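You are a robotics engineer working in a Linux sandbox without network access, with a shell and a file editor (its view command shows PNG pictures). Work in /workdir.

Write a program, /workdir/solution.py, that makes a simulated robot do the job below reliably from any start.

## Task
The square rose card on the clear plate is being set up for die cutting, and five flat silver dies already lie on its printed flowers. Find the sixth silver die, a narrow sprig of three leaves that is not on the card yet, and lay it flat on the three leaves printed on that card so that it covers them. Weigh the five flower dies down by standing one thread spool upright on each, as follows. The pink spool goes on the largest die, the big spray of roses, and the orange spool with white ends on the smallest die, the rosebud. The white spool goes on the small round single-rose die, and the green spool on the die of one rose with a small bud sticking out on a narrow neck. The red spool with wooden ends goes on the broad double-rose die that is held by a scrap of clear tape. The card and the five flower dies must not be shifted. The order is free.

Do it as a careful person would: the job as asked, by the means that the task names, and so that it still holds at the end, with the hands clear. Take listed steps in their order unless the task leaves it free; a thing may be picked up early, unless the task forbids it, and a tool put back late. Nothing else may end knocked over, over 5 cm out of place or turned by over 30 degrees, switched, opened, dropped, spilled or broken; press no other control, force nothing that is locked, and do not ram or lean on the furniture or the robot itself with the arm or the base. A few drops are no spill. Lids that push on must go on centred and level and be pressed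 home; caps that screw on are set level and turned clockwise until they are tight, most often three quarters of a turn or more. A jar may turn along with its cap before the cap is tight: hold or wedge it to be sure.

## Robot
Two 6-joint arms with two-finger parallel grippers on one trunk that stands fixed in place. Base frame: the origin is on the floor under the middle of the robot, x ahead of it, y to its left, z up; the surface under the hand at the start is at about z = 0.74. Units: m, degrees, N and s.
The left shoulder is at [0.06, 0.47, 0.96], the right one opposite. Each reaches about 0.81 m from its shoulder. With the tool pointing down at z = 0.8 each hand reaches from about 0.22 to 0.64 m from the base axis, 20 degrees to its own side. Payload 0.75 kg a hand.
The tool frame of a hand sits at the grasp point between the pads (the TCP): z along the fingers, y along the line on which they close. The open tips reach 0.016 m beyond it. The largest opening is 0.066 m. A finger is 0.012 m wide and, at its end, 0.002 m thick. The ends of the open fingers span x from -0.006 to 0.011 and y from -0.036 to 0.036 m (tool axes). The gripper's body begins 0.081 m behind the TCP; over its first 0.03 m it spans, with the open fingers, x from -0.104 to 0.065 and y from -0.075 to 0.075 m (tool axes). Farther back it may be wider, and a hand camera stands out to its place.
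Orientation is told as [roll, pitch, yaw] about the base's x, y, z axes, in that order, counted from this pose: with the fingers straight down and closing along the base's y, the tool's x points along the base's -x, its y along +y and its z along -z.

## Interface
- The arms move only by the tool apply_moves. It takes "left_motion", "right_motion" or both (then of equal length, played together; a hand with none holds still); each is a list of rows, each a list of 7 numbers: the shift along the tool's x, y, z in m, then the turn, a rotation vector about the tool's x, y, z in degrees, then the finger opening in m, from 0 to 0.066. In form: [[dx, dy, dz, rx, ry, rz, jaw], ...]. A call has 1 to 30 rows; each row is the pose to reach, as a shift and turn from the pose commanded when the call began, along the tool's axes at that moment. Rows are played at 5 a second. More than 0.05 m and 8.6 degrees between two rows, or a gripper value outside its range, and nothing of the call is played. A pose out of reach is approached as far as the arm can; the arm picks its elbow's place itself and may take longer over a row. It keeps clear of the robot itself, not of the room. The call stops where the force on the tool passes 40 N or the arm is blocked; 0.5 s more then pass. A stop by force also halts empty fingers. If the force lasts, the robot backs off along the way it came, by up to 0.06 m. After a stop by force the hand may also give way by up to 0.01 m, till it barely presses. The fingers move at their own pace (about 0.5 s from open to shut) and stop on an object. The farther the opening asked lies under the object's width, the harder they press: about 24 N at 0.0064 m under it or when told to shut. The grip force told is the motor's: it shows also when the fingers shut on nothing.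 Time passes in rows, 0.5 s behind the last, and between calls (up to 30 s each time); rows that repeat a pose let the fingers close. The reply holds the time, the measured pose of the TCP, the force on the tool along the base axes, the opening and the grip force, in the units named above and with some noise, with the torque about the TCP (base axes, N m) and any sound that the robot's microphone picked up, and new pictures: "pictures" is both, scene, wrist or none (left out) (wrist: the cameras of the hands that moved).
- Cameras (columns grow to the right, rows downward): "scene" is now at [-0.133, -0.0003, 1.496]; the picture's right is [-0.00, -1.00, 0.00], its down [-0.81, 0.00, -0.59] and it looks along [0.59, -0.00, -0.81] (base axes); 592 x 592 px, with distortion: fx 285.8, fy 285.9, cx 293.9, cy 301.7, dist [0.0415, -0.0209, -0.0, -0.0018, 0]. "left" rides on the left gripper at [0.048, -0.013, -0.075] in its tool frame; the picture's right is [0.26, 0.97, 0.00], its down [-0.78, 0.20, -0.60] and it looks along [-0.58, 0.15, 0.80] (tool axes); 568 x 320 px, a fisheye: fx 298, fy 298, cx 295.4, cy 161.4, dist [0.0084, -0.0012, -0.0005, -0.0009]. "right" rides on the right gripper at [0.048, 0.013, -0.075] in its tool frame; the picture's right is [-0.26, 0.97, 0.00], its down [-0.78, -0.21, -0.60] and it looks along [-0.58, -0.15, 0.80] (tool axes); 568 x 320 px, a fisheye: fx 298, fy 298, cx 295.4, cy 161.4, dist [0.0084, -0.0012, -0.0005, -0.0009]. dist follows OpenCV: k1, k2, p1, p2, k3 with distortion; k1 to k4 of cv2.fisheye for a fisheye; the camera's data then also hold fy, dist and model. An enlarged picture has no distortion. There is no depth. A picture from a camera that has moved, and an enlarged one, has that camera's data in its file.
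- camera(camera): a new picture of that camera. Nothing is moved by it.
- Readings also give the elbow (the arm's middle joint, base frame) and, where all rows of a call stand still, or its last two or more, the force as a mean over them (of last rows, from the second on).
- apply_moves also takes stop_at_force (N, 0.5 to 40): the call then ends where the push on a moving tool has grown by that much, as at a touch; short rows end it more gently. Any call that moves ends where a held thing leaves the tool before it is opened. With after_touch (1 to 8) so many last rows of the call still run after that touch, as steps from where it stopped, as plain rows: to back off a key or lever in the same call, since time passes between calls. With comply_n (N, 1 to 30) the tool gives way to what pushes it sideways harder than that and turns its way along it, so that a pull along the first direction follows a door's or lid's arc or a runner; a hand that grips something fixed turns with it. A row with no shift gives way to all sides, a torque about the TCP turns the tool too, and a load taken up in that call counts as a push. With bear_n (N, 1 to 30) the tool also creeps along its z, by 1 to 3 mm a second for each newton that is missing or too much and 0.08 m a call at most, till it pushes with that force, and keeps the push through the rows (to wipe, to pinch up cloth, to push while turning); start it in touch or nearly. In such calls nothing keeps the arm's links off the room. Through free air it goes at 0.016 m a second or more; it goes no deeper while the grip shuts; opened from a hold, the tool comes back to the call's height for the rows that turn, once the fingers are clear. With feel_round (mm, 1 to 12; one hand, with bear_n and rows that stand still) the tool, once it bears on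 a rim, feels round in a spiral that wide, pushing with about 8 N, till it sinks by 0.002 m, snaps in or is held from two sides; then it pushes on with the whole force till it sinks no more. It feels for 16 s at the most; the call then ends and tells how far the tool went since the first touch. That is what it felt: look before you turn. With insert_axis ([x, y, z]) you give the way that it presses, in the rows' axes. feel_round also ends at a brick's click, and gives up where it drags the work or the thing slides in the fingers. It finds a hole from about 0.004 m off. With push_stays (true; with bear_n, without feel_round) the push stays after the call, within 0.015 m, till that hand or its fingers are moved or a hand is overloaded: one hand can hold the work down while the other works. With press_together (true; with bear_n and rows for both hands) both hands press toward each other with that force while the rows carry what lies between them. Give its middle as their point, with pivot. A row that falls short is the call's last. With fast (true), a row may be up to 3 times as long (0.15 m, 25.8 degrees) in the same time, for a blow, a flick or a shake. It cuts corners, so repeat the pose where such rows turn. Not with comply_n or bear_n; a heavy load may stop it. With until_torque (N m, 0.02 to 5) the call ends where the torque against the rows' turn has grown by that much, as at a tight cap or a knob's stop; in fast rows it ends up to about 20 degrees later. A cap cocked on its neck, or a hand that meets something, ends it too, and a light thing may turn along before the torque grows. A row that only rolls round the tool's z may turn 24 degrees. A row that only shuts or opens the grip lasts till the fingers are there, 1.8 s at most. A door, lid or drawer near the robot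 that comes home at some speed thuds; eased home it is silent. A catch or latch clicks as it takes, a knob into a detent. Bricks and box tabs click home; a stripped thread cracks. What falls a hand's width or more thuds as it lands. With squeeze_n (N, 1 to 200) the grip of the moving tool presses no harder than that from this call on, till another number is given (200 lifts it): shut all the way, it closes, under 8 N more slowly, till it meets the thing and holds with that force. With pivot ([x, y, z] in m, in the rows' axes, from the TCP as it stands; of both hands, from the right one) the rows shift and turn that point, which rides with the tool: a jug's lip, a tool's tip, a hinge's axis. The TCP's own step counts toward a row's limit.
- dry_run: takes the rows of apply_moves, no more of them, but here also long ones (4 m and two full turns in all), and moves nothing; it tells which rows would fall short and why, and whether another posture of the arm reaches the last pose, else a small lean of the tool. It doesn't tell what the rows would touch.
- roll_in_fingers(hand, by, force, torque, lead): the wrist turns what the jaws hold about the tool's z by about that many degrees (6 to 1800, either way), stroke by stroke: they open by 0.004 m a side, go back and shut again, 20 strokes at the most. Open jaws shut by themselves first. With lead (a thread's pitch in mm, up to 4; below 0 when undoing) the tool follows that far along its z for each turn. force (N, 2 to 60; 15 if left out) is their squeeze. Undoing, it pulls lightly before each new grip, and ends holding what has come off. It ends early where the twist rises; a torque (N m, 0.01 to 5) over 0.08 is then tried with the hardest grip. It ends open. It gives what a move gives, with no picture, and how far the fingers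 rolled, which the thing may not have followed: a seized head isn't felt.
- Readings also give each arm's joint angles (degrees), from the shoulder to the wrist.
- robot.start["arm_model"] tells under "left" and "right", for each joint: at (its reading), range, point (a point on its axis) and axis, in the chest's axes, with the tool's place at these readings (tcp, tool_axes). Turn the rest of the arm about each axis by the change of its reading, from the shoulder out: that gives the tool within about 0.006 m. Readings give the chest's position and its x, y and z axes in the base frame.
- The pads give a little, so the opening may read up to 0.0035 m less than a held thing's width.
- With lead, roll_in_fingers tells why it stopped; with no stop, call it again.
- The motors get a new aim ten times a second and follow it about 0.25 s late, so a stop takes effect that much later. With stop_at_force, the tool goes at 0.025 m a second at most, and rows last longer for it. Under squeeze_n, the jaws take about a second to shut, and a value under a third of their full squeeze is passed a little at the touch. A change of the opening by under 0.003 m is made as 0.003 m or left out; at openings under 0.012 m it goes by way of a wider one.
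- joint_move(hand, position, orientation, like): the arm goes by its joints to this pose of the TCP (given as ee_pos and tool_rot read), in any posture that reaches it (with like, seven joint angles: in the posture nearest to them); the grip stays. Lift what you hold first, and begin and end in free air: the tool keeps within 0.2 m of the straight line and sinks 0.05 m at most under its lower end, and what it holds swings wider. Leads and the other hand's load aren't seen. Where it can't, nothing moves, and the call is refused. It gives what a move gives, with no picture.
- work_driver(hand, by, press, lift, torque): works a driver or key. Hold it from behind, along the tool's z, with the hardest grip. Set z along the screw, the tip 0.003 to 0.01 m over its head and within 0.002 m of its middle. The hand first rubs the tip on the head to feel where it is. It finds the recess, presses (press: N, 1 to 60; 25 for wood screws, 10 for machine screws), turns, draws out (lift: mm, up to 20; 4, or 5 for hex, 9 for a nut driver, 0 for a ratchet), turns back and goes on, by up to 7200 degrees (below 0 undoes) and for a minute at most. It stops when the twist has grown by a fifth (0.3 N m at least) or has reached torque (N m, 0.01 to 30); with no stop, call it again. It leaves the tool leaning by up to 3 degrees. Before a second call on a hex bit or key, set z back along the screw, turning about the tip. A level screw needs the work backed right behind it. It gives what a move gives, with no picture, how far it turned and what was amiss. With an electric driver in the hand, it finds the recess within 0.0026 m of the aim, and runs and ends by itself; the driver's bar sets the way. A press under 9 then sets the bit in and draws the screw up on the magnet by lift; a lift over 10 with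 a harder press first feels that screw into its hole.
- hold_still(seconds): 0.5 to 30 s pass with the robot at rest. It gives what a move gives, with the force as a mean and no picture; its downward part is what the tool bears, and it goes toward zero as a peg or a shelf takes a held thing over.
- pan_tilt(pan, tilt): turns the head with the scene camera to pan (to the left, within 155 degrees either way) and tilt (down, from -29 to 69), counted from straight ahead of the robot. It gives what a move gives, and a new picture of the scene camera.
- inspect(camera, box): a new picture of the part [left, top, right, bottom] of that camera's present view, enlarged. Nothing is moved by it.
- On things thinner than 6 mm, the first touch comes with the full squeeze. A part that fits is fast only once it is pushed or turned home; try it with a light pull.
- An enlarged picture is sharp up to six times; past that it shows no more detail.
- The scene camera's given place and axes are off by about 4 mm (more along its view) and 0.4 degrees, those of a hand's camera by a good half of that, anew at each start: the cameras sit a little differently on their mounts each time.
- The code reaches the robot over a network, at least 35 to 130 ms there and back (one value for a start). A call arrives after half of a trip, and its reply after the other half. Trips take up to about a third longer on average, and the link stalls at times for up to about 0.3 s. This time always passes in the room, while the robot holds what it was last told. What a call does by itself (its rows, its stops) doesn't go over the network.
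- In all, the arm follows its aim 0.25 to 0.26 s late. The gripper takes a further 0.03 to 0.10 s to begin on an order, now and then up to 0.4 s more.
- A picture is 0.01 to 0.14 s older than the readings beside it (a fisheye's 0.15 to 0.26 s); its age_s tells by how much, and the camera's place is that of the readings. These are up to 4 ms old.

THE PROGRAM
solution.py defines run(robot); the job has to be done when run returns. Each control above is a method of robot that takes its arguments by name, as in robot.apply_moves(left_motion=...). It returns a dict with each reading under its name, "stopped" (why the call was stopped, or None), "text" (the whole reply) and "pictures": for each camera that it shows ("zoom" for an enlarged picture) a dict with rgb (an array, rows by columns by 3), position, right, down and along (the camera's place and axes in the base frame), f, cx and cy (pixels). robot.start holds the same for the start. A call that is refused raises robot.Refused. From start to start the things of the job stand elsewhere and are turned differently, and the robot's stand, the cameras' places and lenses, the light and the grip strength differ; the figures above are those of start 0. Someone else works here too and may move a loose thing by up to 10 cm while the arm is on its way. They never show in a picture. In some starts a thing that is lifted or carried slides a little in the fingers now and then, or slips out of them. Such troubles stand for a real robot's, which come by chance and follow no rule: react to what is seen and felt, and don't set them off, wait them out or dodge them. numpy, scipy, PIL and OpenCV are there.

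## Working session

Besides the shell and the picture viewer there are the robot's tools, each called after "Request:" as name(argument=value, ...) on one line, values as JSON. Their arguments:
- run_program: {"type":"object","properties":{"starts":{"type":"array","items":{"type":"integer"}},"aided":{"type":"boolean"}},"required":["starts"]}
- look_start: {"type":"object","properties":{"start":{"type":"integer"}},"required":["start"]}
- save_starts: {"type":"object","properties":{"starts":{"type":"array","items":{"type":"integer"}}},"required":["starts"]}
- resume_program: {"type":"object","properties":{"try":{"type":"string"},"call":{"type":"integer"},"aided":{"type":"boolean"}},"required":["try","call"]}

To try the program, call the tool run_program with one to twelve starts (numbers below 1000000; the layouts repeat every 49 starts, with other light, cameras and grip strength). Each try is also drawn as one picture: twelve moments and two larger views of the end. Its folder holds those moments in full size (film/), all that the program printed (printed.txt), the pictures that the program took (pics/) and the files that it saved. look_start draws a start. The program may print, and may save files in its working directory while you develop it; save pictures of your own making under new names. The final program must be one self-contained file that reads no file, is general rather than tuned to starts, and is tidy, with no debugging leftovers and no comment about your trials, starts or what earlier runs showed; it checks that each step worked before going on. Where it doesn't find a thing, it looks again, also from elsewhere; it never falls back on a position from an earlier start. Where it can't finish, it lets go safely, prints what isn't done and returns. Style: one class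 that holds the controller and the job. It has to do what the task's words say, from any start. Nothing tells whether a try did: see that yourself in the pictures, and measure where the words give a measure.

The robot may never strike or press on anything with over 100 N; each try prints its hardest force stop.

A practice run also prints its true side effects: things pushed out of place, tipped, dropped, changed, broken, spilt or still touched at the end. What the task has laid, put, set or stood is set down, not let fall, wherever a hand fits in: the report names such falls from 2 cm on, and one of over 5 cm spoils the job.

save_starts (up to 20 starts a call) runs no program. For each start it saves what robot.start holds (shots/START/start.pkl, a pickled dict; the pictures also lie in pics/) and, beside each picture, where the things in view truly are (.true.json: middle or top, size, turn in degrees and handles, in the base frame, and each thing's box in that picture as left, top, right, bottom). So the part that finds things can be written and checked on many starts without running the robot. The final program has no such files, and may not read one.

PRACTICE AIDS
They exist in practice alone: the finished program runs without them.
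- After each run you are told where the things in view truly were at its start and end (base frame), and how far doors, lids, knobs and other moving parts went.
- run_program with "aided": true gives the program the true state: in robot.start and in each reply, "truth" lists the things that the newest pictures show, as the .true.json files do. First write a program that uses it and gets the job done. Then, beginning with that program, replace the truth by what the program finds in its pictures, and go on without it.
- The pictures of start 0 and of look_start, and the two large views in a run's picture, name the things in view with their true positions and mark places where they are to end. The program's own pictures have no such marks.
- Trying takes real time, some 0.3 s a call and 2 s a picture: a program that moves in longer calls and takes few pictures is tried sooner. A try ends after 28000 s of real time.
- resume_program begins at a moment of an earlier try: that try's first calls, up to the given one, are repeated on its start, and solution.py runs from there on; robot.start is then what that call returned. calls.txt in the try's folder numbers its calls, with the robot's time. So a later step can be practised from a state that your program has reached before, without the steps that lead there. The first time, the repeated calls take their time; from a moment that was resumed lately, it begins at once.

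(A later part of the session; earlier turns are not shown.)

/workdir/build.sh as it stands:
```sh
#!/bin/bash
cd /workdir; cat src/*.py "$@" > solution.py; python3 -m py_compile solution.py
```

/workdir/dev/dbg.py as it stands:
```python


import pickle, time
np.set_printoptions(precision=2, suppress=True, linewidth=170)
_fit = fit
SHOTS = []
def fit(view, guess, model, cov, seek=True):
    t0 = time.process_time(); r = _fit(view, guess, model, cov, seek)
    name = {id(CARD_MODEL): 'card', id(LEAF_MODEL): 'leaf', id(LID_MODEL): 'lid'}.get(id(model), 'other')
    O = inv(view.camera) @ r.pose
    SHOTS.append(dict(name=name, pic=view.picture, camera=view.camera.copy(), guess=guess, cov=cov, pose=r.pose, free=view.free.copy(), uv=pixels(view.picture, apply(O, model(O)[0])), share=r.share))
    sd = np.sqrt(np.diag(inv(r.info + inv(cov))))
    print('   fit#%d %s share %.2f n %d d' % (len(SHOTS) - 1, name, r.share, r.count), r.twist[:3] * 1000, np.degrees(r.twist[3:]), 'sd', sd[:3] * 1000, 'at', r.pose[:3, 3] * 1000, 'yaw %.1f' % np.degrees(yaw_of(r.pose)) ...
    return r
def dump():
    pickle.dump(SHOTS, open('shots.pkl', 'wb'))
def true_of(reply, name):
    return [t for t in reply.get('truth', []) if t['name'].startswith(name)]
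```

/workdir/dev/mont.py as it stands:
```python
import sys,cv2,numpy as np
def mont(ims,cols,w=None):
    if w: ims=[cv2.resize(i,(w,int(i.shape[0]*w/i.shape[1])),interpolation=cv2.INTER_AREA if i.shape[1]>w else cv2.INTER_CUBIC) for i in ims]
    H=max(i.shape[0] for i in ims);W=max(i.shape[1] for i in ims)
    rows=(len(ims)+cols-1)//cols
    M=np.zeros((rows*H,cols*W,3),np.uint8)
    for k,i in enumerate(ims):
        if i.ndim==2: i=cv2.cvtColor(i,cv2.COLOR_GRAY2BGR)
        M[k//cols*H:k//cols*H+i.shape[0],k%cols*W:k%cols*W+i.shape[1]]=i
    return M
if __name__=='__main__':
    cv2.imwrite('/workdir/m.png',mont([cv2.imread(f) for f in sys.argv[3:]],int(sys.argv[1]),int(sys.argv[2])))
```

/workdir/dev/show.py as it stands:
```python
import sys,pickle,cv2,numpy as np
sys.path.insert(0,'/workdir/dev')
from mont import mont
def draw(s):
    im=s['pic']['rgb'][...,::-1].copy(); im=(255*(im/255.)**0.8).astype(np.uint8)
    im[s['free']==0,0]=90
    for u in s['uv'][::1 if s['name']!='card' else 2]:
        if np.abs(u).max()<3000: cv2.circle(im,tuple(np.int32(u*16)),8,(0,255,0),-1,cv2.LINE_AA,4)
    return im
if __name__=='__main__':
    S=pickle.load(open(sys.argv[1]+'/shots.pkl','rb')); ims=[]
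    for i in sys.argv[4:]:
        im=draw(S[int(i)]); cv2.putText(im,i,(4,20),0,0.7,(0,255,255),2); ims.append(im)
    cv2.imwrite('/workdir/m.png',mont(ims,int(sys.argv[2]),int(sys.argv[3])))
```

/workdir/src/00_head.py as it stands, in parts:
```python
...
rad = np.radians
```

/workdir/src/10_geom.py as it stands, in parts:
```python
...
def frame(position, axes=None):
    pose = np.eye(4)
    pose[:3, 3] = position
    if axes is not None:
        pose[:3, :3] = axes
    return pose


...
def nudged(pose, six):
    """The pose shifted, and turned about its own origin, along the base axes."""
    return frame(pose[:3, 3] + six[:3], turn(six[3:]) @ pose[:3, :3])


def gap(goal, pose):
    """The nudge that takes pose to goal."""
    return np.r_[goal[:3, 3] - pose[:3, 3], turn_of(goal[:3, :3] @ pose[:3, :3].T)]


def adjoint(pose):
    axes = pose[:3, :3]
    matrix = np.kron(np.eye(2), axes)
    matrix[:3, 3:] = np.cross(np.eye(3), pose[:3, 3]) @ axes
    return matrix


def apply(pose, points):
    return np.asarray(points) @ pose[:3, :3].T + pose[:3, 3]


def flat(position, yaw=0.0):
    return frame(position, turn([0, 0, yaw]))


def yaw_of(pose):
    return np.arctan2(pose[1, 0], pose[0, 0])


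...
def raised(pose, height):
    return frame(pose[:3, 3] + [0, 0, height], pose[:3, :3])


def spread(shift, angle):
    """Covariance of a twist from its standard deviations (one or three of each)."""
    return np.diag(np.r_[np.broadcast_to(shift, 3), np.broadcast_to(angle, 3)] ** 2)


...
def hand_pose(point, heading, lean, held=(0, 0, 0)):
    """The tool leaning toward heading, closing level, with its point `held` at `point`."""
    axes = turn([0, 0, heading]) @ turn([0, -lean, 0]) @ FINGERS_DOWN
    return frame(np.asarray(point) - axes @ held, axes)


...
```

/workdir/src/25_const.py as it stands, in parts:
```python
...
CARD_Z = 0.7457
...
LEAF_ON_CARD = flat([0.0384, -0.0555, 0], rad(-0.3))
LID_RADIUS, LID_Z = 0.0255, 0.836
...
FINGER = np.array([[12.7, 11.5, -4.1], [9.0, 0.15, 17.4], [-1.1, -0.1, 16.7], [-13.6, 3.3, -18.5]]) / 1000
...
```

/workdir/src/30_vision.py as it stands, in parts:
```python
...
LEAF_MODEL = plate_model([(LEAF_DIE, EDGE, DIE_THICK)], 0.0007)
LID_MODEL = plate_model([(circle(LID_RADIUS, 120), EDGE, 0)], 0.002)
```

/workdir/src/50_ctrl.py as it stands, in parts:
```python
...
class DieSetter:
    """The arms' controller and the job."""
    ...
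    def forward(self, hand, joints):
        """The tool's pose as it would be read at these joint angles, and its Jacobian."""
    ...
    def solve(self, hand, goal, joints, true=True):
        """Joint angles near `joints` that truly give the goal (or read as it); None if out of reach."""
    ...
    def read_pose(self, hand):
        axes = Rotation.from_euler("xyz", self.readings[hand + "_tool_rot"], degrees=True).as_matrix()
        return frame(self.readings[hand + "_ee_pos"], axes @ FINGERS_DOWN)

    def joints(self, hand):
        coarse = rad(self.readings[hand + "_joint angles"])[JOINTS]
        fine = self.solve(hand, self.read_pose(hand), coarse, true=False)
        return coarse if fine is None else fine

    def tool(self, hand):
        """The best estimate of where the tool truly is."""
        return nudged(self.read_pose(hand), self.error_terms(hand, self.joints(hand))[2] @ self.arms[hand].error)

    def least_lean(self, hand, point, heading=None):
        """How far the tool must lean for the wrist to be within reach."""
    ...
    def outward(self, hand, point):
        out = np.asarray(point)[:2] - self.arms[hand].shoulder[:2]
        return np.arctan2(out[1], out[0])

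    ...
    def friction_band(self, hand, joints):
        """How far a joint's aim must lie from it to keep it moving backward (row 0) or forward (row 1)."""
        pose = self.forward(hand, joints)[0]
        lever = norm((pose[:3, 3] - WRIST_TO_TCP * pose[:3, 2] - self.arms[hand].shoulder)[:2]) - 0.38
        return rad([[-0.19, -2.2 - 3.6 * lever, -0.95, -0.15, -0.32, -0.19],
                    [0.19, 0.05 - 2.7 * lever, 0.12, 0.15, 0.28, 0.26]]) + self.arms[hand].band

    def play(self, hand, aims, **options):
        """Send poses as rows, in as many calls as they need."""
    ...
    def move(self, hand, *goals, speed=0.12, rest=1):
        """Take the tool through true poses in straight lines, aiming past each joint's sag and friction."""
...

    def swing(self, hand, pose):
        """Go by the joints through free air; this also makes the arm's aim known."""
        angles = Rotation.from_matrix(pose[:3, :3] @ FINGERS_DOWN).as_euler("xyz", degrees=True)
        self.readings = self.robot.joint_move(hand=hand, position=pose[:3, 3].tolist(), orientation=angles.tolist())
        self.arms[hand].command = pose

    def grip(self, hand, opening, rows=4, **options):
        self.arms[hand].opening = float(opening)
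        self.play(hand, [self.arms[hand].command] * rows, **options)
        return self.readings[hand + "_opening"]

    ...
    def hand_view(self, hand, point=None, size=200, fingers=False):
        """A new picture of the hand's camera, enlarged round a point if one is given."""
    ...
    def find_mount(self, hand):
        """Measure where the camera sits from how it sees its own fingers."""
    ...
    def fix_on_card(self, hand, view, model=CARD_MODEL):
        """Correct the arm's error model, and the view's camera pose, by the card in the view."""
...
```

```bash
cd /workdir; cat > dev/t12.py <<'E'
import pickle,numpy as np,sys
np.set_printoptions(precision=2,suppress=True,linewidth=200)
for r in sys.argv[1:]:
  L=pickle.load(open(r+'/mv.pkl','rb'))
  for h in ('right','left'):
    print(r,h)
    for tag in ('far','down','small','up'):
      for i in (0,1):
        for sp in sorted(set(x['k']['speed'] for x in L if x['tag']==tag)):
          S=[x for x in L if x['h']==h and x['tag']==tag and x['i']==i and x['k']['speed']==sp]
          if S:
            e=np.array([x['e'][:3] for x in S])*1000; print('  ',tag,i,sp,len(S),'mean',e.mean(0),'sd',e.std(0),'dt %.1f'%np.mean([x['dt'] for x in S]))
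    for jn in range(6):
      o=[]
      for sg in (-1,1):
        for lo,hi in ((0.15,1),(1,99)):
          v=[np.degrees(x['c'][jn]-x['q'][jn]-x['band'][(sg+1)//2,jn]) for x in L if x['h']==h and lo<sg*np.degrees(x['want'][jn]-x['q0'][jn])<hi]
          o.append('%5.2f+-%.2f(%2d)'%(np.mean(v),np.std(v),len(v)) if v else ' '*15)
      print('   j',jn,'back small/big, fwd small/big',*o)
E
python3 dev/t12.py runs/011_start0 runs/011_start5
```

```text
runs/011_start0 right
   far 0 0.2 8 mean [ 0.49 -0.23 -0.35] sd [1.03 1.02 1.27] dt 2.6
   down 0 0.03 2 mean [-1.09  1.03 -0.15] sd [0.18 0.21 0.44] dt 2.8
   down 0 0.1 6 mean [-0.4   0.31  0.92] sd [0.71 0.56 0.58] dt 2.0
   down 1 0.03 2 mean [-0.49 -0.87  0.2 ] sd [0.82 0.29 0.99] dt 1.2
   down 1 0.1 6 mean [ 0.54 -0.09  0.27] sd [0.44 1.   1.66] dt 1.2
   small 0 0.005 8 mean [-0.43  0.29 -0.36] sd [0.67 0.8  1.59] dt 2.1
   small 0 0.03 8 mean [-0.43  0.05 -0.2 ] sd [0.55 0.75 1.45] dt 1.2
   small 1 0.005 8 mean [ 0.05 -0.15 -0.42] sd [0.51 0.51 1.93] dt 1.8
   small 1 0.03 8 mean [ 0.08 -0.19 -0.28] sd [0.36 0.6  1.68] dt 1.2
   up 0 0.05 8 mean [ 0.6   0.23 -0.49] sd [0.9  0.61 1.22] dt 2.1
   j 0 back small/big, fwd small/big  0.07+-0.04( 8)  0.06+-0.06( 2) -0.07+-0.10(10) -0.05+-0.08( 5)
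   j 1 back small/big, fwd small/big  0.00+-0.18(14)  0.09+-0.19(10) -0.09+-0.14(11)  0.01+-0.15(10)
   j 2 back small/big, fwd small/big  0.17+-0.26(13) -0.09+-0.26(12)  0.08+-0.30( 9)  0.01+-0.32(14)
   j 3 back small/big, fwd small/big  0.03+-0.18(10) -0.07+-0.17( 4) -0.06+-0.14(15) -0.09+-0.00( 3)
   j 4 back small/big, fwd small/big  0.04+-0.29(16)  0.20+-0.22(12) -0.22+-0.26(17) -0.12+-0.18(12)
   j 5 back small/big, fwd small/big  0.07+-0.21(20) -0.02+-0.14( 4) -0.04+-0.21(15) -0.09+-0.40( 5)
runs/011_start0 left
   far 0 0.2 8 mean [ 0.01  0.14 -0.38] sd [0.61 0.86 0.82] dt 2.3
   down 0 0.03 5 mean [-0.17 -0.58  1.55] sd [0.48 0.72 0.27] dt 2.7
   down 0 0.1 3 mean [-0.1  -0.63  0.93] sd [0.23 0.32 0.79] dt 1.9
   down 1 0.03 5 mean [ 0.09  0.26 -0.25] sd [0.76 1.06 1.25] dt 1.2
   down 1 0.1 3 mean [-1.4   0.43 -3.34] sd [1.44 0.55 3.22] dt 1.2
   small 0 0.005 7 mean [-0.26  0.18  0.71] sd [1.31 0.82 2.31] dt 2.2
   small 0 0.03 9 mean [-0.08 -0.05  0.78] sd [0.47 1.13 1.39] dt 1.2
   small 1 0.005 7 mean [-0.73  0.24 -0.59] sd [1.12 0.85 1.5 ] dt 1.9
   small 1 0.03 9 mean [-0.52  0.23 -1.26] sd [0.89 1.14 1.25] dt 1.2
   up 0 0.05 8 mean [-0.42  0.62 -0.8 ] sd [0.47 0.86 0.97] dt 2.1
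   j 0 back small/big, fwd small/big -0.00+-0.10( 6)  0.04+-0.11( 3) -0.07+-0.05( 8) -0.05+-0.14( 4)
   j 1 back small/big, fwd small/big -0.06+-0.07(12) -0.03+-0.16(10) -0.15+-0.16( 6) -0.08+-0.14(13)
   j 2 back small/big, fwd small/big  0.40+-0.43(13)  0.29+-0.38(14) -0.15+-0.13(10) -0.16+-0.11(14)
   j 3 back small/big, fwd small/big  0.19+-0.19( 5)  0.09+-0.15( 2)  0.06+-0.11(16) -0.04+-0.06( 2)
   j 4 back small/big, fwd small/big  0.21+-0.15(12)  0.14+-0.11(10) -0.25+-0.20(13) -0.18+-0.29(14)
   j 5 back small/big, fwd small/big -0.10+-0.21(21) -0.03+-0.22( 4) -0.08+-0.21(10) -0.01+-0.31( 3)
runs/011_start5 right
   far 0 0.2 8 mean [ 0.63  0.1  -0.05] sd [0.89 0.68 1.41] dt 2.5
   down 0 0.03 5 mean [0.   0.4  1.52] sd [0.28 0.92 0.74] dt 2.9
   down 0 0.1 3 mean [0.44 0.46 1.29] sd [0.37 1.05 0.83] dt 2.1
   down 1 0.03 5 mean [ 0.   -0.04  0.02] sd [0.64 0.51 1.2 ] dt 1.3
   down 1 0.1 3 mean [ 0.34 -1.04 -1.24] sd [0.32 0.94 2.04] dt 1.3
   small 0 0.005 11 mean [-0.1  -0.06 -0.27] sd [0.94 1.29 1.49] dt 2.6
   small 0 0.03 5 mean [-0.15 -0.15  0.52] sd [0.56 0.33 1.7 ] dt 1.3
   small 1 0.005 11 mean [-0.01 -0.16  0.12] sd [1.35 1.2  2.64] dt 1.9
   small 1 0.03 5 mean [ 0.17 -0.17  0.02] sd [1.34 1.27 2.8 ] dt 1.3
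   up 0 0.05 8 mean [-0.66  0.05 -1.36] sd [0.77 1.02 1.55] dt 2.2
   j 0 back small/big, fwd small/big  0.08+-0.06( 7) -0.05+-0.06( 3)  0.01+-0.02( 3) -0.04+-0.05( 5)
   j 1 back small/big, fwd small/big  0.09+-0.14(14)  0.37+-0.56(12) -0.18+-0.17(12) -0.03+-0.36(10)
   j 2 back small/big, fwd small/big  0.28+-0.26(14)  0.04+-0.50(14) -0.14+-0.27(14) -0.24+-0.34(15)
   j 3 back small/big, fwd small/big  0.01+-0.30( 5)  0.04+-0.08( 4) -0.05+-0.12(12) -0.03+-0.04( 2)
   j 4 back small/big, fwd small/big  0.06+-0.19(11)  0.17+-0.26(12) -0.20+-0.29(15)  0.01+-0.32(11)
   j 5 back small/big, fwd small/big  0.08+-0.15(18)  0.03+-0.13( 5) -0.07+-0.25(14) -0.19+-0.08( 4)
runs/011_start5 left
   far 0 0.2 8 mean [ 0.34 -0.38 -0.49] sd [1.09 1.6  1.09] dt 2.2
   down 0 0.03 5 mean [ 0.6  -0.26  1.76] sd [0.89 0.85 1.14] dt 2.9
   down 0 0.1 3 mean [ 0.47 -0.17  0.76] sd [0.68 0.8  0.61] dt 2.1
   down 1 0.03 5 mean [ 0.2   0.04 -0.9 ] sd [0.54 0.45 1.04] dt 1.3
   down 1 0.1 3 mean [ 0.71 -0.4   0.42] sd [0.54 1.45 0.68] dt 1.3
   small 0 0.005 7 mean [-0.46  0.18 -0.68] sd [0.71 0.89 0.94] dt 2.1
   small 0 0.03 9 mean [-0.9  -0.62 -0.91] sd [0.73 0.68 1.06] dt 1.3
   small 1 0.005 7 mean [-0.1  -0.53  0.23] sd [0.64 1.2  1.7 ] dt 1.8
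   small 1 0.03 9 mean [-0.11  0.1  -0.03] sd [0.41 0.58 0.38] dt 1.2
   up 0 0.05 8 mean [-0.22  0.15 -1.94] sd [0.6  0.36 0.92] dt 2.1
   j 0 back small/big, fwd small/big  0.07+-0.12( 7)  0.17+-0.11( 3)  0.00+-0.10(12) -0.07+-0.06( 5)
   j 1 back small/big, fwd small/big  0.18+-0.09(10)  0.18+-0.19(10) -0.06+-0.17(15) -0.01+-0.28(13)
   j 2 back small/big, fwd small/big  0.13+-0.27(15) -0.02+-0.49(15) -0.10+-0.20( 9) -0.13+-0.22(13)
   j 3 back small/big, fwd small/big -0.07+-0.14( 9)  0.11+-0.08( 3)  0.07+-0.13( 8) -0.19+-0.08( 3)
   j 4 back small/big, fwd small/big  0.01+-0.23(12)  0.13+-0.24(11) -0.11+-0.26(13) -0.07+-0.30(13)
   j 5 back small/big, fwd small/big  0.07+-0.27(17)  0.09+-0.15( 4) -0.00+-0.23(20) -0.11+-0.15( 4)
```

```bash
cd /workdir; cat > dev/e6.py <<'E'
def run(robot):
    j=DieSetter(robot); h='right'
    j.swing('left',hand_pose([0.3,0.35,1.0],0,0)); j.swing('right',hand_pose([0.3,-0.35,1.0],0,0))
    G=hand_pose([0.5,-0.07,0.85],rad(45),rad(25)); j.move(h,G); q0=j.joints(h); P0=j.read_pose(h)
    def rep(tag):
        q=j.joints(h); c=j.solve(h,j.arms[h].command,q,true=False)
        print('%-8s'%tag,'q',np.degrees(q-q0),'c-q',np.degrees(c-q),'p',1000*gap(j.read_pose(h),P0)[:3])
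    for i in range(4): j.readings=robot.hold_still(seconds=0.5); rep('hold')
    for i in range(6): j.play(h,[j.arms[h].command]); rep('zero')
    for i in range(3): j.play(h,[j.arms[h].command]*6); rep('zero6')
    for jn,d in ((4,0.15),(4,-0.15),(2,0.2),(2,-0.2),(0,0.08),(1,0.15)):
        for i in range(6):
            c=j.solve(h,j.arms[h].command,j.joints(h),true=False); c[jn]+=rad(d); j.play(h,[j.forward(h,c)[0]]); rep(f'j{jn} {d}')
E
./build.sh dev/dbg.py dev/e6.py
```

```text
(no output)
```

Request:
run_program(starts=[0], aided=true)

```text
start 0: the program ran to its end; ended at 50 s after 52 calls; force stops 0; side effects: none; picture: runs/012_start0/film.png
truly, at the start (base frame, m): leaf trio die middle [0.521, -0.251, 0.837], turned -90.0 degrees; leaves printed on the pink topper top [0.525, -0.056, 0.746], turned -92.0 degrees; thread spool middle [0.334, 0.247, 0.762], turned 1.0 degrees; rose spray die middle [0.47, 0.021, 0.746], turned -92.0 degrees; thread spool middle [0.329, -0.163, 0.762], turned -43.0 degrees; rose and bud die middle [0.444, -0.038, 0.746], turned -92.0 degrees; thread spool middle [0.329, 0.17, 0.762], turned 46.0 degrees; double rose die middle [0.528, 0.043, 0.746], turned -92.0 degrees; thread spool middle [0.403, 0.25, 0.762], turned 99.0 degrees; single rose die middle [0.54, -0.014, 0.746], turned -92.0 degrees; thread spool middle [0.296, -0.067, 0.762], turned 156.0 degrees; rosebud die middle [0.492, -0.048, 0.746], turned -92.0 degrees; bead jar lid middle [0.52, -0.25, 0.829], turned -90.0 degrees; lamp head middle [0.627, 0.163, 1.196], turned to -0.0 degrees (shut 0.0, open 60.0); bead jar middle [0.52, -0.25, 0.786], turned -90.0 degrees; brown non-stick liner middle [0.474, 0.034, 0.74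], turned -90.0 degrees
truly, at the end (base frame, m): leaf trio die middle [0.521, -0.251, 0.837], turned -90.0 degrees; leaves printed on the pink topper top [0.525, -0.056, 0.746], turned -92.0 degrees; thread spool middle [0.334, 0.247, 0.762], turned 1.0 degrees; rose spray die middle [0.47, 0.021, 0.746], turned -92.0 degrees; thread spool middle [0.329, -0.163, 0.762], turned -43.0 degrees; rose and bud die middle [0.444, -0.038, 0.746], turned -92.0 degrees; thread spool middle [0.329, 0.17, 0.762], turned 46.0 degrees; double rose die middle [0.528, 0.043, 0.746], turned -92.0 degrees; thread spool middle [0.403, 0.25, 0.762], turned 99.0 degrees; single rose die middle [0.54, -0.014, 0.746], turned -92.0 degrees; thread spool middle [0.296, -0.067, 0.762], turned 156.0 degrees; rosebud die middle [0.492, -0.048, 0.746], turned -92.0 degrees; pink rose topper card middle [0.489, 0.001, 0.746], turned -92.0 degrees; scored cutting plate middle [0.468, 0.001, 0.744], turned -91.0 degrees; pink silicone mat middle [0.508, 0.012, 0.741], turned -90.0 degrees; brown non-stick liner middle [0.474, 0.034, 0.74], turned -90.0 degrees
truly, parts that move: lamp head turns from 0 (shut) to 60 (open) degrees: -0 at the start, -0 to -0 on the way, -0 at the end
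-0.39 -0.31 -0.31  0.08] c-q [ 0.02 -0.85  0.06  0.33  0.03 -0.21] p [ 2.   1.2 -1.1]
j2 0.2   q [ 0.06  0.35 -0.05 -0.35 -0.32  0.13] c-q [-0.01 -0.82 -0.08  0.37  0.04 -0.26] p [ 0.6  0.2 -2.9]
j2 0.2   q [ 0.06  0.36 -0.03 -0.37 -0.25  0.15] c-q [-0.02 -0.83  0.1   0.39 -0.03 -0.28] p [ 0.3  0.  -3.2]
j2 0.2   q [ 0.08  0.37  0.28 -0.39 -0.37  0.17] c-q [-0.03 -0.84 -0.01  0.41  0.09 -0.3 ] p [-0.7 -0.8 -5.1]
j2 0.2   q [ 0.08  0.38  0.3  -0.4  -0.3   0.18] c-q [-0.04 -0.85  0.17  0.42  0.02 -0.32] p [-1.  -1.  -5.4]
j2 -0.2  q [ 0.07  0.36  0.37 -0.34 -0.25  0.04] c-q [-0.03 -0.83 -0.1   0.36 -0.03 -0.17] p [-1.4 -1.3 -5.7]
j2 -0.2  q [ 0.04  0.44  0.22 -0.21  0.13 -0.1 ] c-q [ 0.   -0.9  -0.15  0.23 -0.41 -0.04] p [-1.8 -1.7 -6.1]
j2 -0.2  q [ 0.05  0.45  0.2  -0.21  0.15 -0.08] c-q [-0.   -0.92 -0.33  0.23 -0.42 -0.05] p [-1.8 -1.6 -6.1]
j2 -0.2  q [0.11 0.47 0.12 0.01 0.21 0.08] c-q [-0.07 -0.93 -0.45  0.01 -0.49 -0.22] p [-2.5 -0.6 -5.9]
j2 -0.2  q [ 0.09  0.43  0.03  0.11  0.14 -0.1 ] c-q [-0.05 -0.9  -0.56 -0.09 -0.42 -0.03] p [-1.9 -0.1 -4.9]
j2 -0.2  q [ 0.07  0.47 -0.05 -0.04 -0.02 -0.19] c-q [-0.03 -0.94 -0.68  0.06 -0.26  0.05] p [-0.9  0.1 -4.5]
j0 0.08  q [ 0.07  0.47 -0.1  -0.03 -0.08 -0.19] c-q [ 0.05 -0.94 -0.63  0.05 -0.2   0.06] p [-0.6  0.4 -4.2]
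j0 0.08  q [ 0.07  0.5  -0.13 -0.02 -0.17 -0.2 ] c-q [ 0.13 -0.97 -0.6   0.03 -0.11  0.07] p [-0.3  0.7 -4.1]
j0 0.08  q [ 0.1   0.47 -0.06 -0.02 -0.3  -0.17] c-q [ 0.18 -0.94 -0.67  0.04  0.02  0.04] p [-0.4  1.  -4. ]
j0 0.08  q [ 0.13  0.47 -0.09 -0.04 -0.28 -0.14] c-q [ 0.23 -0.94 -0.64  0.06  0.    0.  ] p [-0.5  1.2 -3.9]
j0 0.08  q [ 0.25  0.48 -0.13  0.04 -0.25 -0.08] c-q [ 0.19 -0.95 -0.6  -0.02 -0.03 -0.05] p [-1.4  2.3 -3.8]
j0 0.08  q [ 0.26  0.48 -0.14  0.14 -0.13 -0.33] c-q [ 0.26 -0.95 -0.59 -0.12 -0.15  0.2 ] p [-1.9  2.4 -3.9]
j1 0.15  q [ 0.28  0.5  -0.19  0.13 -0.1  -0.3 ] c-q [ 0.24 -0.82 -0.54 -0.11 -0.18  0.17] p [-1.9  2.6 -3.8]
j1 0.15  q [ 0.31  0.49 -0.17  0.19 -0.21 -0.41] c-q [ 0.21 -0.66 -0.55 -0.17 -0.07  0.28] p [-2.   3.1 -3.7]
j1 0.15  q [ 0.33  0.45 -0.13  0.2  -0.42 -0.4 ] c-q [ 0.19 -0.47 -0.6  -0.18  0.14  0.27] p [-1.8  3.6 -3.3]
j1 0.15  q [ 0.38  0.51 -0.21  0.08 -0.19 -0.18] c-q [ 0.15 -0.38 -0.51 -0.06 -0.09  0.05] p [-2.2  3.5 -3.7]
j1 0.15  q [ 0.38  0.53 -0.22  0.09 -0.31 -0.18] c-q [ 0.14 -0.25 -0.51 -0.07  0.03  0.05] p [-2.   3.8 -3.7]
j1 0.15  q [ 0.41  0.78 -0.21  0.06 -0.36 -0.14] c-q [ 0.11 -0.35 -0.51 -0.04  0.08  0.01] p [-2.4  3.7 -6.2]
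```

```bash
cd /workdir; head -16 runs/012_start0/printed.txt
```

```text
hold     q [ 0.    0.02 -0.04  0.01 -0.07 -0.01] c-q [ 0.04 -0.49 -0.69  0.01 -0.2  -0.13] p [0.3 0.3 0.2]
hold     q [ 0.    0.05 -0.15  0.01 -0.   -0.  ] c-q [ 0.04 -0.52 -0.58  0.01 -0.28 -0.13] p [0.5 0.5 0.4]
hold     q [ 0.    0.05 -0.14  0.02 -0.11 -0.01] c-q [ 0.04 -0.52 -0.59 -0.   -0.17 -0.12] p [0.7 0.7 0.5]
hold     q [ 0.    0.1  -0.24  0.02 -0.05 -0.  ] c-q [ 0.04 -0.57 -0.49  0.   -0.23 -0.13] p [0.9 0.9 0.6]
zero     q [ 0.    0.12 -0.3   0.01 -0.03 -0.  ] c-q [ 0.04 -0.59 -0.44  0.   -0.25 -0.13] p [1.  1.  0.6]
zero     q [ 0.02  0.15 -0.34  0.   -0.01  0.02] c-q [ 0.02 -0.62 -0.39  0.02 -0.27 -0.16] p [1.  1.2 0.6]
zero     q [ 0.01  0.14 -0.3   0.02 -0.14 -0.  ] c-q [ 0.03 -0.61 -0.43 -0.   -0.13 -0.13] p [1.2 1.3 0.6]
zero     q [ 0.01  0.17 -0.35  0.02 -0.12  0.  ] c-q [ 0.03 -0.64 -0.38 -0.   -0.16 -0.14] p [1.3 1.4 0.6]
zero     q [ 0.01  0.17 -0.35  0.02 -0.12  0.  ] c-q [ 0.03 -0.64 -0.38 -0.   -0.16 -0.14] p [1.3 1.4 0.6]
zero     q [ 0.01  0.2  -0.4   0.02 -0.1   0.  ] c-q [ 0.03 -0.67 -0.33  0.   -0.18 -0.14] p [1.4 1.5 0.6]
zero6    q [ 0.02  0.25 -0.47  0.01 -0.08  0.02] c-q [ 0.02 -0.72 -0.26  0.01 -0.2  -0.15] p [1.5 1.7 0.5]
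zero6    q [ 0.03  0.27 -0.49  0.01 -0.08  0.03] c-q [ 0.01 -0.74 -0.24  0.01 -0.2  -0.16] p [1.5 1.8 0.4]
zero6    q [ 0.02  0.23 -0.42  0.01 -0.11  0.01] c-q [ 0.02 -0.7  -0.32  0.01 -0.17 -0.15] p [1.4 1.6 0.4]
j4 0.15  q [ 0.03  0.22 -0.38  0.01 -0.14  0.02] c-q [ 0.01 -0.69 -0.35  0.01  0.01 -0.16] p [1.3 1.6 0.3]
j4 0.15  q [ 0.01  0.26 -0.43  0.08 -0.12 -0.14] c-q [ 0.03 -0.73 -0.3  -0.07  0.14  0.  ] p [1.4 1.7 0.2]
j4 0.15  q [ 0.05  0.28 -0.45  0.04  0.07 -0.07] c-q [-0.   -0.75 -0.28 -0.02  0.1  -0.06] p [ 0.8  1.5 -0.2]
```

```bash
cd /workdir; python3 - <<'E'
s=open('src/50_ctrl.py').read()
s=s.replace('''    def swing(self''','''    def settle(self, hand, goal, within=0.0007, held=(0, 0, 0), tries=6):
        """Trim the tool's point `held` onto its goal, easing each joint up to the edge of its friction."""
        arm = self.arms[hand]
        for _ in range(tries):
            joints, miss = self.joints(hand), gap(goal @ frame(held), self.tool(hand) @ frame(held))
            if norm(miss[:3]) < within and norm(miss[3:]) < rad(0.8):
                return True
            pose, jacobian = self.forward(hand, joints)
            weights = np.repeat([1, 0.05], 3)
            jacobian = weights[:, None] * (adjoint(frame(-pose[:3, :3] @ held)) @ jacobian)
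            lead = self.solve(hand, arm.command, joints, true=False) - joints
            back, forth = self.friction_band(hand, joints)
            step = np.linalg.lstsq(jacobian, weights * miss, rcond=None)[0]
            for _ in range(2):
                slack = np.where(step > 0, forth - lead, lead - back).clip(0)
                cost = np.diag((0.03 + 0.08 * slack / (forth - back)) ** 2)
                step = np.linalg.solve(jacobian.T @ jacobian + cost * 0.3, jacobian.T @ (weights * miss))
            margin = rad([0.07, 0.2, 0.3, 0.1, 0.2, 0.15])
            eased = np.where(step > 0, np.maximum(lead, forth - margin), np.minimum(lead, back + margin))
            lead = np.where(np.abs(step) * norm(jacobian, axis=0) > 0.0002, eased, lead)
            self.play(hand, [self.forward(hand, joints + lead + share * step)[0] for share in (0.3, 1, 1)])
        return False

    def swing(self''')
open('src/50_ctrl.py','w').write(s)
E
cat > dev/e5.py <<'E'
def run(robot):
    j=DieSetter(robot); L=[]; R=np.random.default_rng(int(robot.start['left_ee_pos'][0]*1e4))
    j.swing('left',hand_pose([0.3,0.35,1.0],0,0)); j.swing('right',hand_pose([0.3,-0.35,1.0],0,0))
    def st(h,G):
        E=[gap(G,j.tool(h))]
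        for i in range(6):
            j.settle(h,G,0.0005,tries=1); E.append(gap(G,j.tool(h)))
        L.append(E)
    for h,s in (('right',1),('left',-1)):
        for n in range(7):
            p=np.array([R.uniform(0.36,0.52),s*R.uniform(-0.28,0.05),R.uniform(0.92,0.95)])
            hd=j.outward(h,p)+R.uniform(-0.3,0.3); G=hand_pose(p,hd,j.least_lean(h,p-[0,0,0.06],hd)+R.uniform(0.03,0.2))
            try:
                j.move(h,G,speed=0.2)
                G=raised(G,-0.04); j.move(h,G,speed=0.08); st(h,G)
                G=nudged(G,np.r_[R.normal(0,0.002,3),0,0,0]); st(h,G)
            except Trouble as t: print(t)
        j.move(h,hand_pose([0.3,-0.35*s,1.0],0,0),speed=0.2)
    L=np.array(L); d=norm(L[...,:3],axis=-1)*1000
    print(np.round(d,1)[:12]); print(np.sqrt((L[...,:3]**2).mean(0)).T*1000); print(np.degrees(norm(L[...,3:],axis=-1)).mean(0), (d<0.5).mean(0),(d<0.8).mean(0), d.max(0))
E
./build.sh dev/dbg.py dev/e5.py
```

```text
(no output)
```

Request:
run_program(starts=[5], aided=true)

```text
start 5: the program ran to its end; ended at 255 s after 175 calls; force stops 0; side effects: none; picture: runs/013_start5/film.png
truly, at the start (base frame, m): leaf trio die middle [0.521, -0.251, 0.837], turned -90.0 degrees; leaves printed on the pink topper top [0.525, -0.056, 0.746], turned -92.0 degrees; thread spool middle [0.296, 0.212, 0.762], turned -104.0 degrees; rose spray die middle [0.47, 0.021, 0.746], turned -92.0 degrees; thread spool middle [0.348, -0.177, 0.762], turned -91.0 degrees; rose and bud die middle [0.444, -0.038, 0.746], turned -92.0 degrees; thread spool middle [0.324, 0.148, 0.762], turned 138.0 degrees; double rose die middle [0.528, 0.043, 0.746], turned -92.0 degrees; thread spool middle [0.388, 0.229, 0.762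], turned -52.0 degrees; single rose die middle [0.54, -0.014, 0.746], turned -92.0 degrees; thread spool middle [0.313, -0.041, 0.762], turned 102.0 degrees; rosebud die middle [0.492, -0.048, 0.746], turned -92.0 degrees; brown non-stick liner middle [0.474, 0.034, 0.74], turned -90.0 degrees; scored cutting plate middle [0.468, 0.001, 0.744], turned -91.0 degrees; lamp head middle [0.627, 0.163, 1.196], turned to -0.0 degrees (shut 0.0, open 60.0); pink rose topper card middle [0.489, 0.001, 0.746], turned -92.0 degrees
truly, at the end (base frame, m): leaf trio die middle [0.521, -0.251, 0.837], turned -90.0 degrees; leaves printed on the pink topper top [0.525, -0.056, 0.746], turned -92.0 degrees; thread spool middle [0.296, 0.212, 0.762], turned -104.0 degrees; rose spray die middle [0.47, 0.021, 0.746], turned -92.0 degrees; thread spool middle [0.348, -0.177, 0.762], turned -91.0 degrees; rose and bud die middle [0.444, -0.038, 0.746], turned -92.0 degrees; thread spool middle [0.324, 0.148, 0.762], turned 138.0 degrees; double rose die middle [0.528, 0.043, 0.746], turned -92.0 degrees; thread spool middle [0.388, 0.229, 0.762], turned -52.0 degrees; single rose die middle [0.54, -0.014, 0.746], turned -92.0 degrees; thread spool middle [0.313, -0.041, 0.762], turned 102.0 degrees; rosebud die middle [0.492, -0.048, 0.746], turned -92.0 degrees; frosted plastic shim middle [0.34, 0.424, 0.74], turned -52.0 degrees; bead jar lid middle [0.52, -0.25, 0.829], turned -90.0 degrees; bead jar middle [0.52, -0.25, 0.786], turned -90.0 degrees; clear grid ruler middle [0.585, 0.374, 0.741], turned 23.0 degrees
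truly, parts that move: lamp head turns from 0 (shut) to 60 (open) degrees: -0 at the start, -0 to -0 on the way, -0 at the end; lamp switch turns from -9 (shut) to 9 (open) degrees: 9 at the start, 9 to 9 on the way, 9 at the end
[[1.  1.4 3.  2.2 2.6 0.7 1.2]
 [5.7 2.  2.5 2.2 0.7 0.9 1.2]
 [0.3 0.3 0.3 0.3 0.3 0.3 0.3]
 [2.5 2.1 2.  2.3 0.8 0.4 0.4]
 [1.1 1.6 2.  2.1 2.7 0.7 0.5]
 [2.9 0.8 2.1 0.3 0.3 0.3 0.3]
 [1.6 2.  1.6 0.9 0.6 0.5 0.5]
 [4.5 1.  0.7 1.6 0.6 0.4 0.4]
 [1.9 1.3 0.7 1.4 0.8 2.3 0.9]
 [3.5 3.7 1.9 1.9 2.4 0.9 0.8]
 [2.7 1.5 2.  2.6 3.  1.9 1.3]
 [3.4 1.1 1.8 0.7 0.6 0.7 0.8]]
[[1.46 0.77 0.64 0.82 0.71 0.55 0.56]
 [2.21 0.83 0.82 0.62 0.56 0.35 0.35]
 [1.82 1.77 1.13 1.22 0.97 0.9  0.53]]
[0.25 0.37 0.36 0.32 0.25 0.29 0.26] [0.07 0.07 0.11 0.14 0.18 0.32 0.46] [0.11 0.21 0.29 0.25 0.46 0.68 0.57] [7.52 5.39 3.03 2.59 3.03 3.05 1.63]
```

```bash
cd /workdir; cat > dev/e4.py <<'E'
def run(robot):
    j=DieSetter(robot); h='right'
    def rep(tag,G):
        e=gap(G,j.tool(h)); t=true_of(j.readings,'leaf trio')
        print(tag,'t',j.readings['t'],'miss',e[:3]*1000,np.degrees(e[3:]),'jaw',j.readings[h+'_opening'],[(x['centre'],x['yaw'],x['tilt']) for x in t])
    def go(tag,G,tol=None,**k):
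        j.move(h,G,**k)
        if tol: j.settle(h,G,tol)
        rep(tag,G)
    try:
        pr=np.array(true_of(robot.start,'leaves')[0]['top']); c=pr+[-0.0364,0.0568,0]; c[2]=CARD_Z
        j.card=flat(c,rad(-2)); leaf=flat([pr[0]-0.004,pr[1]-0.195,LID_Z])
        j.swing('left',hand_pose([0.3,0.35,1.0],0,0)); j.swing('right',hand_pose([0.35,-0.17,1.0],0.5,0))
        p=c+[-0.07,-0.07,0.13]; go('view',hand_pose(p,rad(45),j.least_lean(h,p)),speed=0.2)
        j.find_mount(h); j.fix_on_card(h,j.hand_view(h))
        p=c+[-0.03,-0.1,0.1]; go('view',hand_pose(p,rad(55),max(rad(15),j.least_lean(h,p)))); j.fix_on_card(h,j.hand_view(h))
        TIP=FINGER[1]*[1,0,1]
        def see(leaf,s=0.004,y=0.03,size=200):
            v=j.hand_view(h,leaf[:3,3],size); r=fit(v,leaf,LEAF_MODEL,spread(s,[0.004,0.004,y])); return flat(r.pose[:3,3],yaw_of(r.pose)),v
        j.move(h,raised(j.tool(h),0.06))
        far=np.array([0.0318,0.0182,0]); ax=np.array([np.cos(rad(28)),np.sin(rad(28)),0]); lean=max(rad(8),j.least_lean(h,apply(leaf,far+0.01*ax)+[0,0,0.03],rad(28)))
        def pusher(d,z): return hand_pose(apply(leaf,far+d*ax)+[0,0,z],yaw_of(leaf)+rad(28),lean,TIP)
        go('above',pusher(-0.005,0.04)); leaf,v=see(leaf)
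        lid=fit(v,leaf@frame([-0.001,0.001,0]),LID_MODEL,spread([0.003,0.003,0.0002],0.002)).pose
        j.grip(h,0.004,6)
        go('near',pusher(0.007,0.012),0.0015); leaf,v=see(leaf,0.002)
        go('down',pusher(0.006,-0.003),0.0012,speed=0.03); leaf,v=see(leaf,0.002)
        go('push',pusher(-0.008,-0.003),speed=0.015)
        G=pusher(-0.004,0.03); leaf=leaf@frame(-0.009*ax); leaf,v=see(leaf,0.003,0.1)
        go('up',G,speed=0.05); leaf,v=see(leaf,0.002,0.05)
        pinch=np.array([-0.0219,-0.0104,0.0004]); goal=j.card@LEAF_ON_CARD
        lean=max(rad(15),j.least_lean(h,apply(goal,pinch)+[0,0,0.02],yaw_of(goal)+rad(45.9))+rad(2)); print('lean',np.degrees(lean))
        back=np.array([np.cos(rad(45.9)),np.sin(rad(45.9)),0])
        def pincher(z,hh=0.003): return hand_pose(apply(leaf,pinch-0.003*back)+[0,0,z-hh],yaw_of(leaf)+rad(45.9),lean,TIP)
        j.grip(h,0.03)
        go('over',pincher(0.02)); leaf,v=see(leaf,0.002)
        go('over',pincher(0.008),0.0015,speed=0.04); leaf,v=see(leaf,0.002)
        go('at',pincher(0),0.001,speed=0.02); leaf,v=see(leaf,0.001); j.settle(h,pincher(0),0.001); rep('at',pincher(0))
        j.grip(h,0.02); j.grip(h,0,8,squeeze_n=10); rep('shut',pincher(0)); print(j.readings['right_grasp_force'])
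        held=inv(j.tool(h))@leaf; leaf,v=see(leaf,0.001)
        go('lift',pincher(0.03),speed=0.04)
        v=j.hand_view(h,(j.tool(h)@held)[:3,3],200); r=fit(v,j.tool(h)@held,LEAF_MODEL,spread(0.001,[0.03,0.03,0.03])); rep('held',j.tool(h))
        robot.inspect(camera='scene',box=[310,200,410,300])
        j.grip(h,0,25); rep('later',j.tool(h))
    finally: dump()
E
./build.sh dev/dbg.py dev/e4.py
```

```text
(no output)
```

Request:
run_program(starts=[0], aided=true)

```text
start 0: the program ran to its end; ended at 71 s after 54 calls; force stops 0; side effects: die leaves is still touched; picture: runs/014_start0/film.png
truly, at the start (base frame, m): leaf trio die middle [0.521, -0.251, 0.837], turned -90.0 degrees; leaves printed on the pink topper top [0.525, -0.056, 0.746], turned -92.0 degrees; thread spool middle [0.334, 0.247, 0.762], turned 1.0 degrees; rose spray die middle [0.47, 0.021, 0.746], turned -92.0 degrees; thread spool middle [0.329, -0.163, 0.762], turned -43.0 degrees; rose and bud die middle [0.444, -0.038, 0.746], turned -92.0 degrees; thread spool middle [0.329, 0.17, 0.762], turned 46.0 degrees; double rose die middle [0.528, 0.043, 0.746], turned -92.0 degrees; thread spool middle [0.403, 0.25, 0.762], turned 99.0 degrees; single rose die middle [0.54, -0.014, 0.746], turned -92.0 degrees; thread spool middle [0.296, -0.067, 0.762], turned 156.0 degrees; rosebud die middle [0.492, -0.048, 0.746], turned -92.0 degrees; bead jar lid middle [0.52, -0.25, 0.829], turned -90.0 degrees; lamp head middle [0.627, 0.163, 1.196], turned to -0.0 degrees (shut 0.0, open 60.0); bead jar middle [0.52, -0.25, 0.786], turned -90.0 degrees; brown non-stick liner middle [0.474, 0.034, 0.74], turned -90.0 degrees
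truly, at the end (base frame, m): leaf trio die middle [0.518, -0.246, 0.87], turned -72.0 degrees; leaves printed on the pink topper top [0.525, -0.056, 0.746], turned -92.0 degrees; thread spool middle [0.334, 0.247, 0.762], turned 1.0 degrees; rose spray die middle [0.47, 0.021, 0.746], turned -92.0 degrees; thread spool middle [0.329, -0.163, 0.762], turned -43.0 degrees; rose and bud die middle [0.444, -0.038, 0.746], turned -92.0 degrees; thread spool middle [0.329, 0.17, 0.762], turned 46.0 degrees; double rose die middle [0.528, 0.043, 0.746], turned -92.0 degrees; thread spool middle [0.403, 0.25, 0.762], turned 99.0 degrees; single rose die middle [0.54, -0.014, 0.746], turned -92.0 degrees; thread spool middle [0.296, -0.067, 0.762], turned 156.0 degrees; rosebud die middle [0.492, -0.048, 0.746], turned -92.0 degrees; bead jar lid middle [0.521, -0.242, 0.829], turned -90.0 degrees; bead jar middle [0.521, -0.242, 0.786], turned -90.0 degrees; frosted plastic shim middle [0.341, 0.424, 0.74], turned -52.0 degrees; pink rose topper card middle [0.489, 0.001, 0.746], turned -92.0 degrees
truly, parts that move: lamp head turns from 0 (shut) to 60 (open) degrees: -0 at the start, -0 to -0 on the way, -0 at the end
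0.13] at [ 522.01 -249.34  833.49] yaw 0.2 0.11s
near t 25.8 miss [ 1.02 -0.13 -0.12] [ 0.13 -0.3  -0.1 ] jaw 0.0043 [([0.521, -0.251, 0.837], -90.0, 0)]
   fit#6 leaf share 0.62 n 64 d [-0.26  0.04  0.02] [ 0.06 -0.07  0.2 ] sd [0.06 0.04 0.19] at [ 522.76 -250.56  833.71] yaw 0.4 0.12s
down t 28.0 miss [ 0.57 -0.19  0.58] [-0.14 -0.21  0.09] jaw 0.0043 [([0.521, -0.251, 0.837], -90.0, 0)]
   fit#7 leaf share 0.51 n 62 d [ 0.17 -0.56  0.34] [ 0.04 -0.07  0.02] sd [0.05 0.03 0.16] at [ 522.93 -251.12  834.05] yaw 0.4 0.13s
push t 30.6 miss [-0.86  0.05  0.83] [0.3  0.03 0.09] jaw 0.0043 [([0.515, -0.254, 0.837], -91.0, 0)]
   fit#8 leaf share 0.51 n 65 d [1.8  2.02 0.58] [ 0.07 -0.12 -1.24] sd [0.07 0.02 0.17] at [ 516.8  -253.37  834.64] yaw -0.8 0.15s
up t 33.0 miss [0.08 0.01 0.14] [-0.   -0.25  0.11] jaw 0.0043 [([0.515, -0.254, 0.837], -91.0, 0)]
   fit#9 leaf share 0.69 n 70 d [ 0.28 -0.2  -0.98] [ 0.04 -0.03  0.17] sd [0.07 0.04 0.24] at [ 517.08 -253.57  833.66] yaw -0.7 0.14s
lean 14.999999999999998
over t 37.3 miss [-0.44  0.14  0.09] [-0.03 -0.04  0.23] jaw 0.0304 [([0.515, -0.254, 0.837], -91.0, 0)]
   fit#10 leaf share 0.72 n 189 d [ 1.34  1.63 -0.3 ] [ 0.04 -0.28 -0.42] sd [0.13 0.09 0.18] at [ 518.43 -251.95  833.36] yaw -1.1 0.14s
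over t 41.6 miss [0.62 0.53 0.2 ] [-0.1  -0.25  0.27] jaw 0.0304 [([0.515, -0.254, 0.837], -91.0, 0)]
   fit#11 leaf share 0.57 n 151 d [0.02 0.24 0.22] [ 0.1  -0.34 -0.15] sd [0.13 0.09 0.15] at [ 518.46 -251.71  833.58] yaw -1.2 0.11s
at t 50.6 miss [-1.56 -0.98 -2.4 ] [0.04 0.3  0.25] jaw 0.0304 [([0.517, -0.253, 0.837], -91.0, 0)]
   fit#12 leaf share 0.59 n 154 d [ 1.85  0.38 -0.19] [ 0.05 -0.32  0.32] sd [0.14 0.09 0.14] at [ 520.31 -251.37  833.39] yaw -0.9 0.13s
at t 57.9 miss [-2.19 -1.7  -2.83] [-0.64  0.74 -0.07] jaw 0.0304 [([0.52, -0.252, 0.837], -90.0, 0)]
shut t 62.0 miss [-3.58 -1.61 -3.04] [-0.58  0.95  0.08] jaw 0.0122 [([0.519, -0.248, 0.837], -82.0, 1)]
8.2
   fit#13 leaf share 0.46 n 94 d [1.03 4.45 1.31] [-0.01  0.03  9.26] sd [0.17 0.08 0.17] at [ 521.42 -246.94  834.71] yaw 8.3 0.13s
lift t 64.6 miss [-0.72  0.12 -1.93] [-0.18  0.16  0.04] jaw 0.0122 [([0.517, -0.246, 0.867], -72.0, 1)]
   fit#14 leaf share 0.66 n 135 d [1.72 4.89 0.96] [ 0.45 -1.58  9.31] sd [0.2  0.09 0.22] at [ 519.62 -244.29  864.21] yaw 17.7 0.14s
held t 64.6 miss [0. 0. 0.] [0. 0. 0.] jaw 0.0122 [([0.517, -0.246, 0.867], -72.0, 1)]
later t 70.5 miss [0. 0. 0.] [0. 0. 0.] jaw 0.0122 [([0.518, -0.246, 0.87], -72.0, 1)]
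```

```bash
cd /workdir; head -20 runs/014_start0/printed.txt
```

```text
view t 5.2 miss [ 1.6 -0.4  0.2] [-0.07 -0.21  0.1 ] jaw 0.066 [([0.521, -0.251, 0.837], -90.0, 0)]
   fit#0 other share 1.00 n 84 d [ 0.92 -0.52 -6.12] [ 0.   -0.01  0.04] sd [0.08 0.04 0.23] at [416.93 -69.43 881.72] yaw -134.9 0.13s
   fit#1 other share 0.96 n 81 d [ 0.55 -0.69 -5.01] [-0.04 -0.1  -0.04] sd [0.05 0.06 0.12] at [417.41 -69.09 880.81] yaw -134.9 0.12s
   fit#2 card share 0.77 n 885 d [-0.34 -5.46 -2.12] [-0.83  0.31 -0.47] sd [0.22 0.18 0.43] at [488.07  -4.65 743.58] yaw -2.5 0.15s
view t 11.8 miss [-0.36 -0.67  0.03] [-0.01 -0.1   0.11] jaw 0.066 [([0.521, -0.251, 0.837], -90.0, 0)]
   fit#3 card share 0.81 n 826 d [ 0.44  0.88 -0.61] [-0.13  0.19  0.12] sd [0.14 0.22 0.28] at [489.07   1.66 745.09] yaw -1.9 0.15s
above t 16.8 miss [ 0.12  0.31 -0.9 ] [ 0.16 -0.17  0.02] jaw 0.066 [([0.521, -0.251, 0.837], -90.0, 0)]
   fit#4 leaf share 0.63 n 79 d [ 2.02  0.41 -2.31] [ 0.08 -0.09  0.18] sd [0.11 0.04 0.3 ] at [ 523.02 -250.59  833.69] yaw 0.2 0.14s
   fit#5 lid share 0.87 n 48 d [-0.01  0.26 -0.2 ] [0.02 0.   0.  ] sd [0.07 0.02 0.13] at [ 522.01 -249.34  833.49] yaw 0.2 0.11s
near t 25.8 miss [ 1.02 -0.13 -0.12] [ 0.13 -0.3  -0.1 ] jaw 0.0043 [([0.521, -0.251, 0.837], -90.0, 0)]
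   fit#6 leaf share 0.62 n 64 d [-0.26  0.04  0.02] [ 0.06 -0.07  0.2 ] sd [0.06 0.04 0.19] at [ 522.76 -250.56  833.71] yaw 0.4 0.12s
down t 28.0 miss [ 0.57 -0.19  0.58] [-0.14 -0.21  0.09] jaw 0.0043 [([0.521, -0.251, 0.837], -90.0, 0)]
   fit#7 leaf share 0.51 n 62 d [ 0.17 -0.56  0.34] [ 0.04 -0.07  0.02] sd [0.05 0.03 0.16] at [ 522.93 -251.12  834.05] yaw 0.4 0.13s
push t 30.6 miss [-0.86  0.05  0.83] [0.3  0.03 0.09] jaw 0.0043 [([0.515, -0.254, 0.837], -91.0, 0)]
   fit#8 leaf share 0.51 n 65 d [1.8  2.02 0.58] [ 0.07 -0.12 -1.24] sd [0.07 0.02 0.17] at [ 516.8  -253.37  834.64] yaw -0.8 0.15s
up t 33.0 miss [0.08 0.01 0.14] [-0.   -0.25  0.11] jaw 0.0043 [([0.515, -0.254, 0.837], -91.0, 0)]
   fit#9 leaf share 0.69 n 70 d [ 0.28 -0.2  -0.98] [ 0.04 -0.03  0.17] sd [0.07 0.04 0.24] at [ 517.08 -253.57  833.66] yaw -0.7 0.14s
lean 14.999999999999998
over t 37.3 miss [-0.44  0.14  0.09] [-0.03 -0.04  0.23] jaw 0.0304 [([0.515, -0.254, 0.837], -91.0, 0)]
   fit#10 leaf share 0.72 n 189 d [ 1.34  1.63 -0.3 ] [ 0.04 -0.28 -0.42] sd [0.13 0.09 0.18] at [ 518.43 -251.95  833.36] yaw -1.1 0.14s
```

```bash
cd /workdir; python3 dev/show.py runs/014_start0 3 500 5 7 8 10 11 12 13 14 0
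```

```text
(no output)
```

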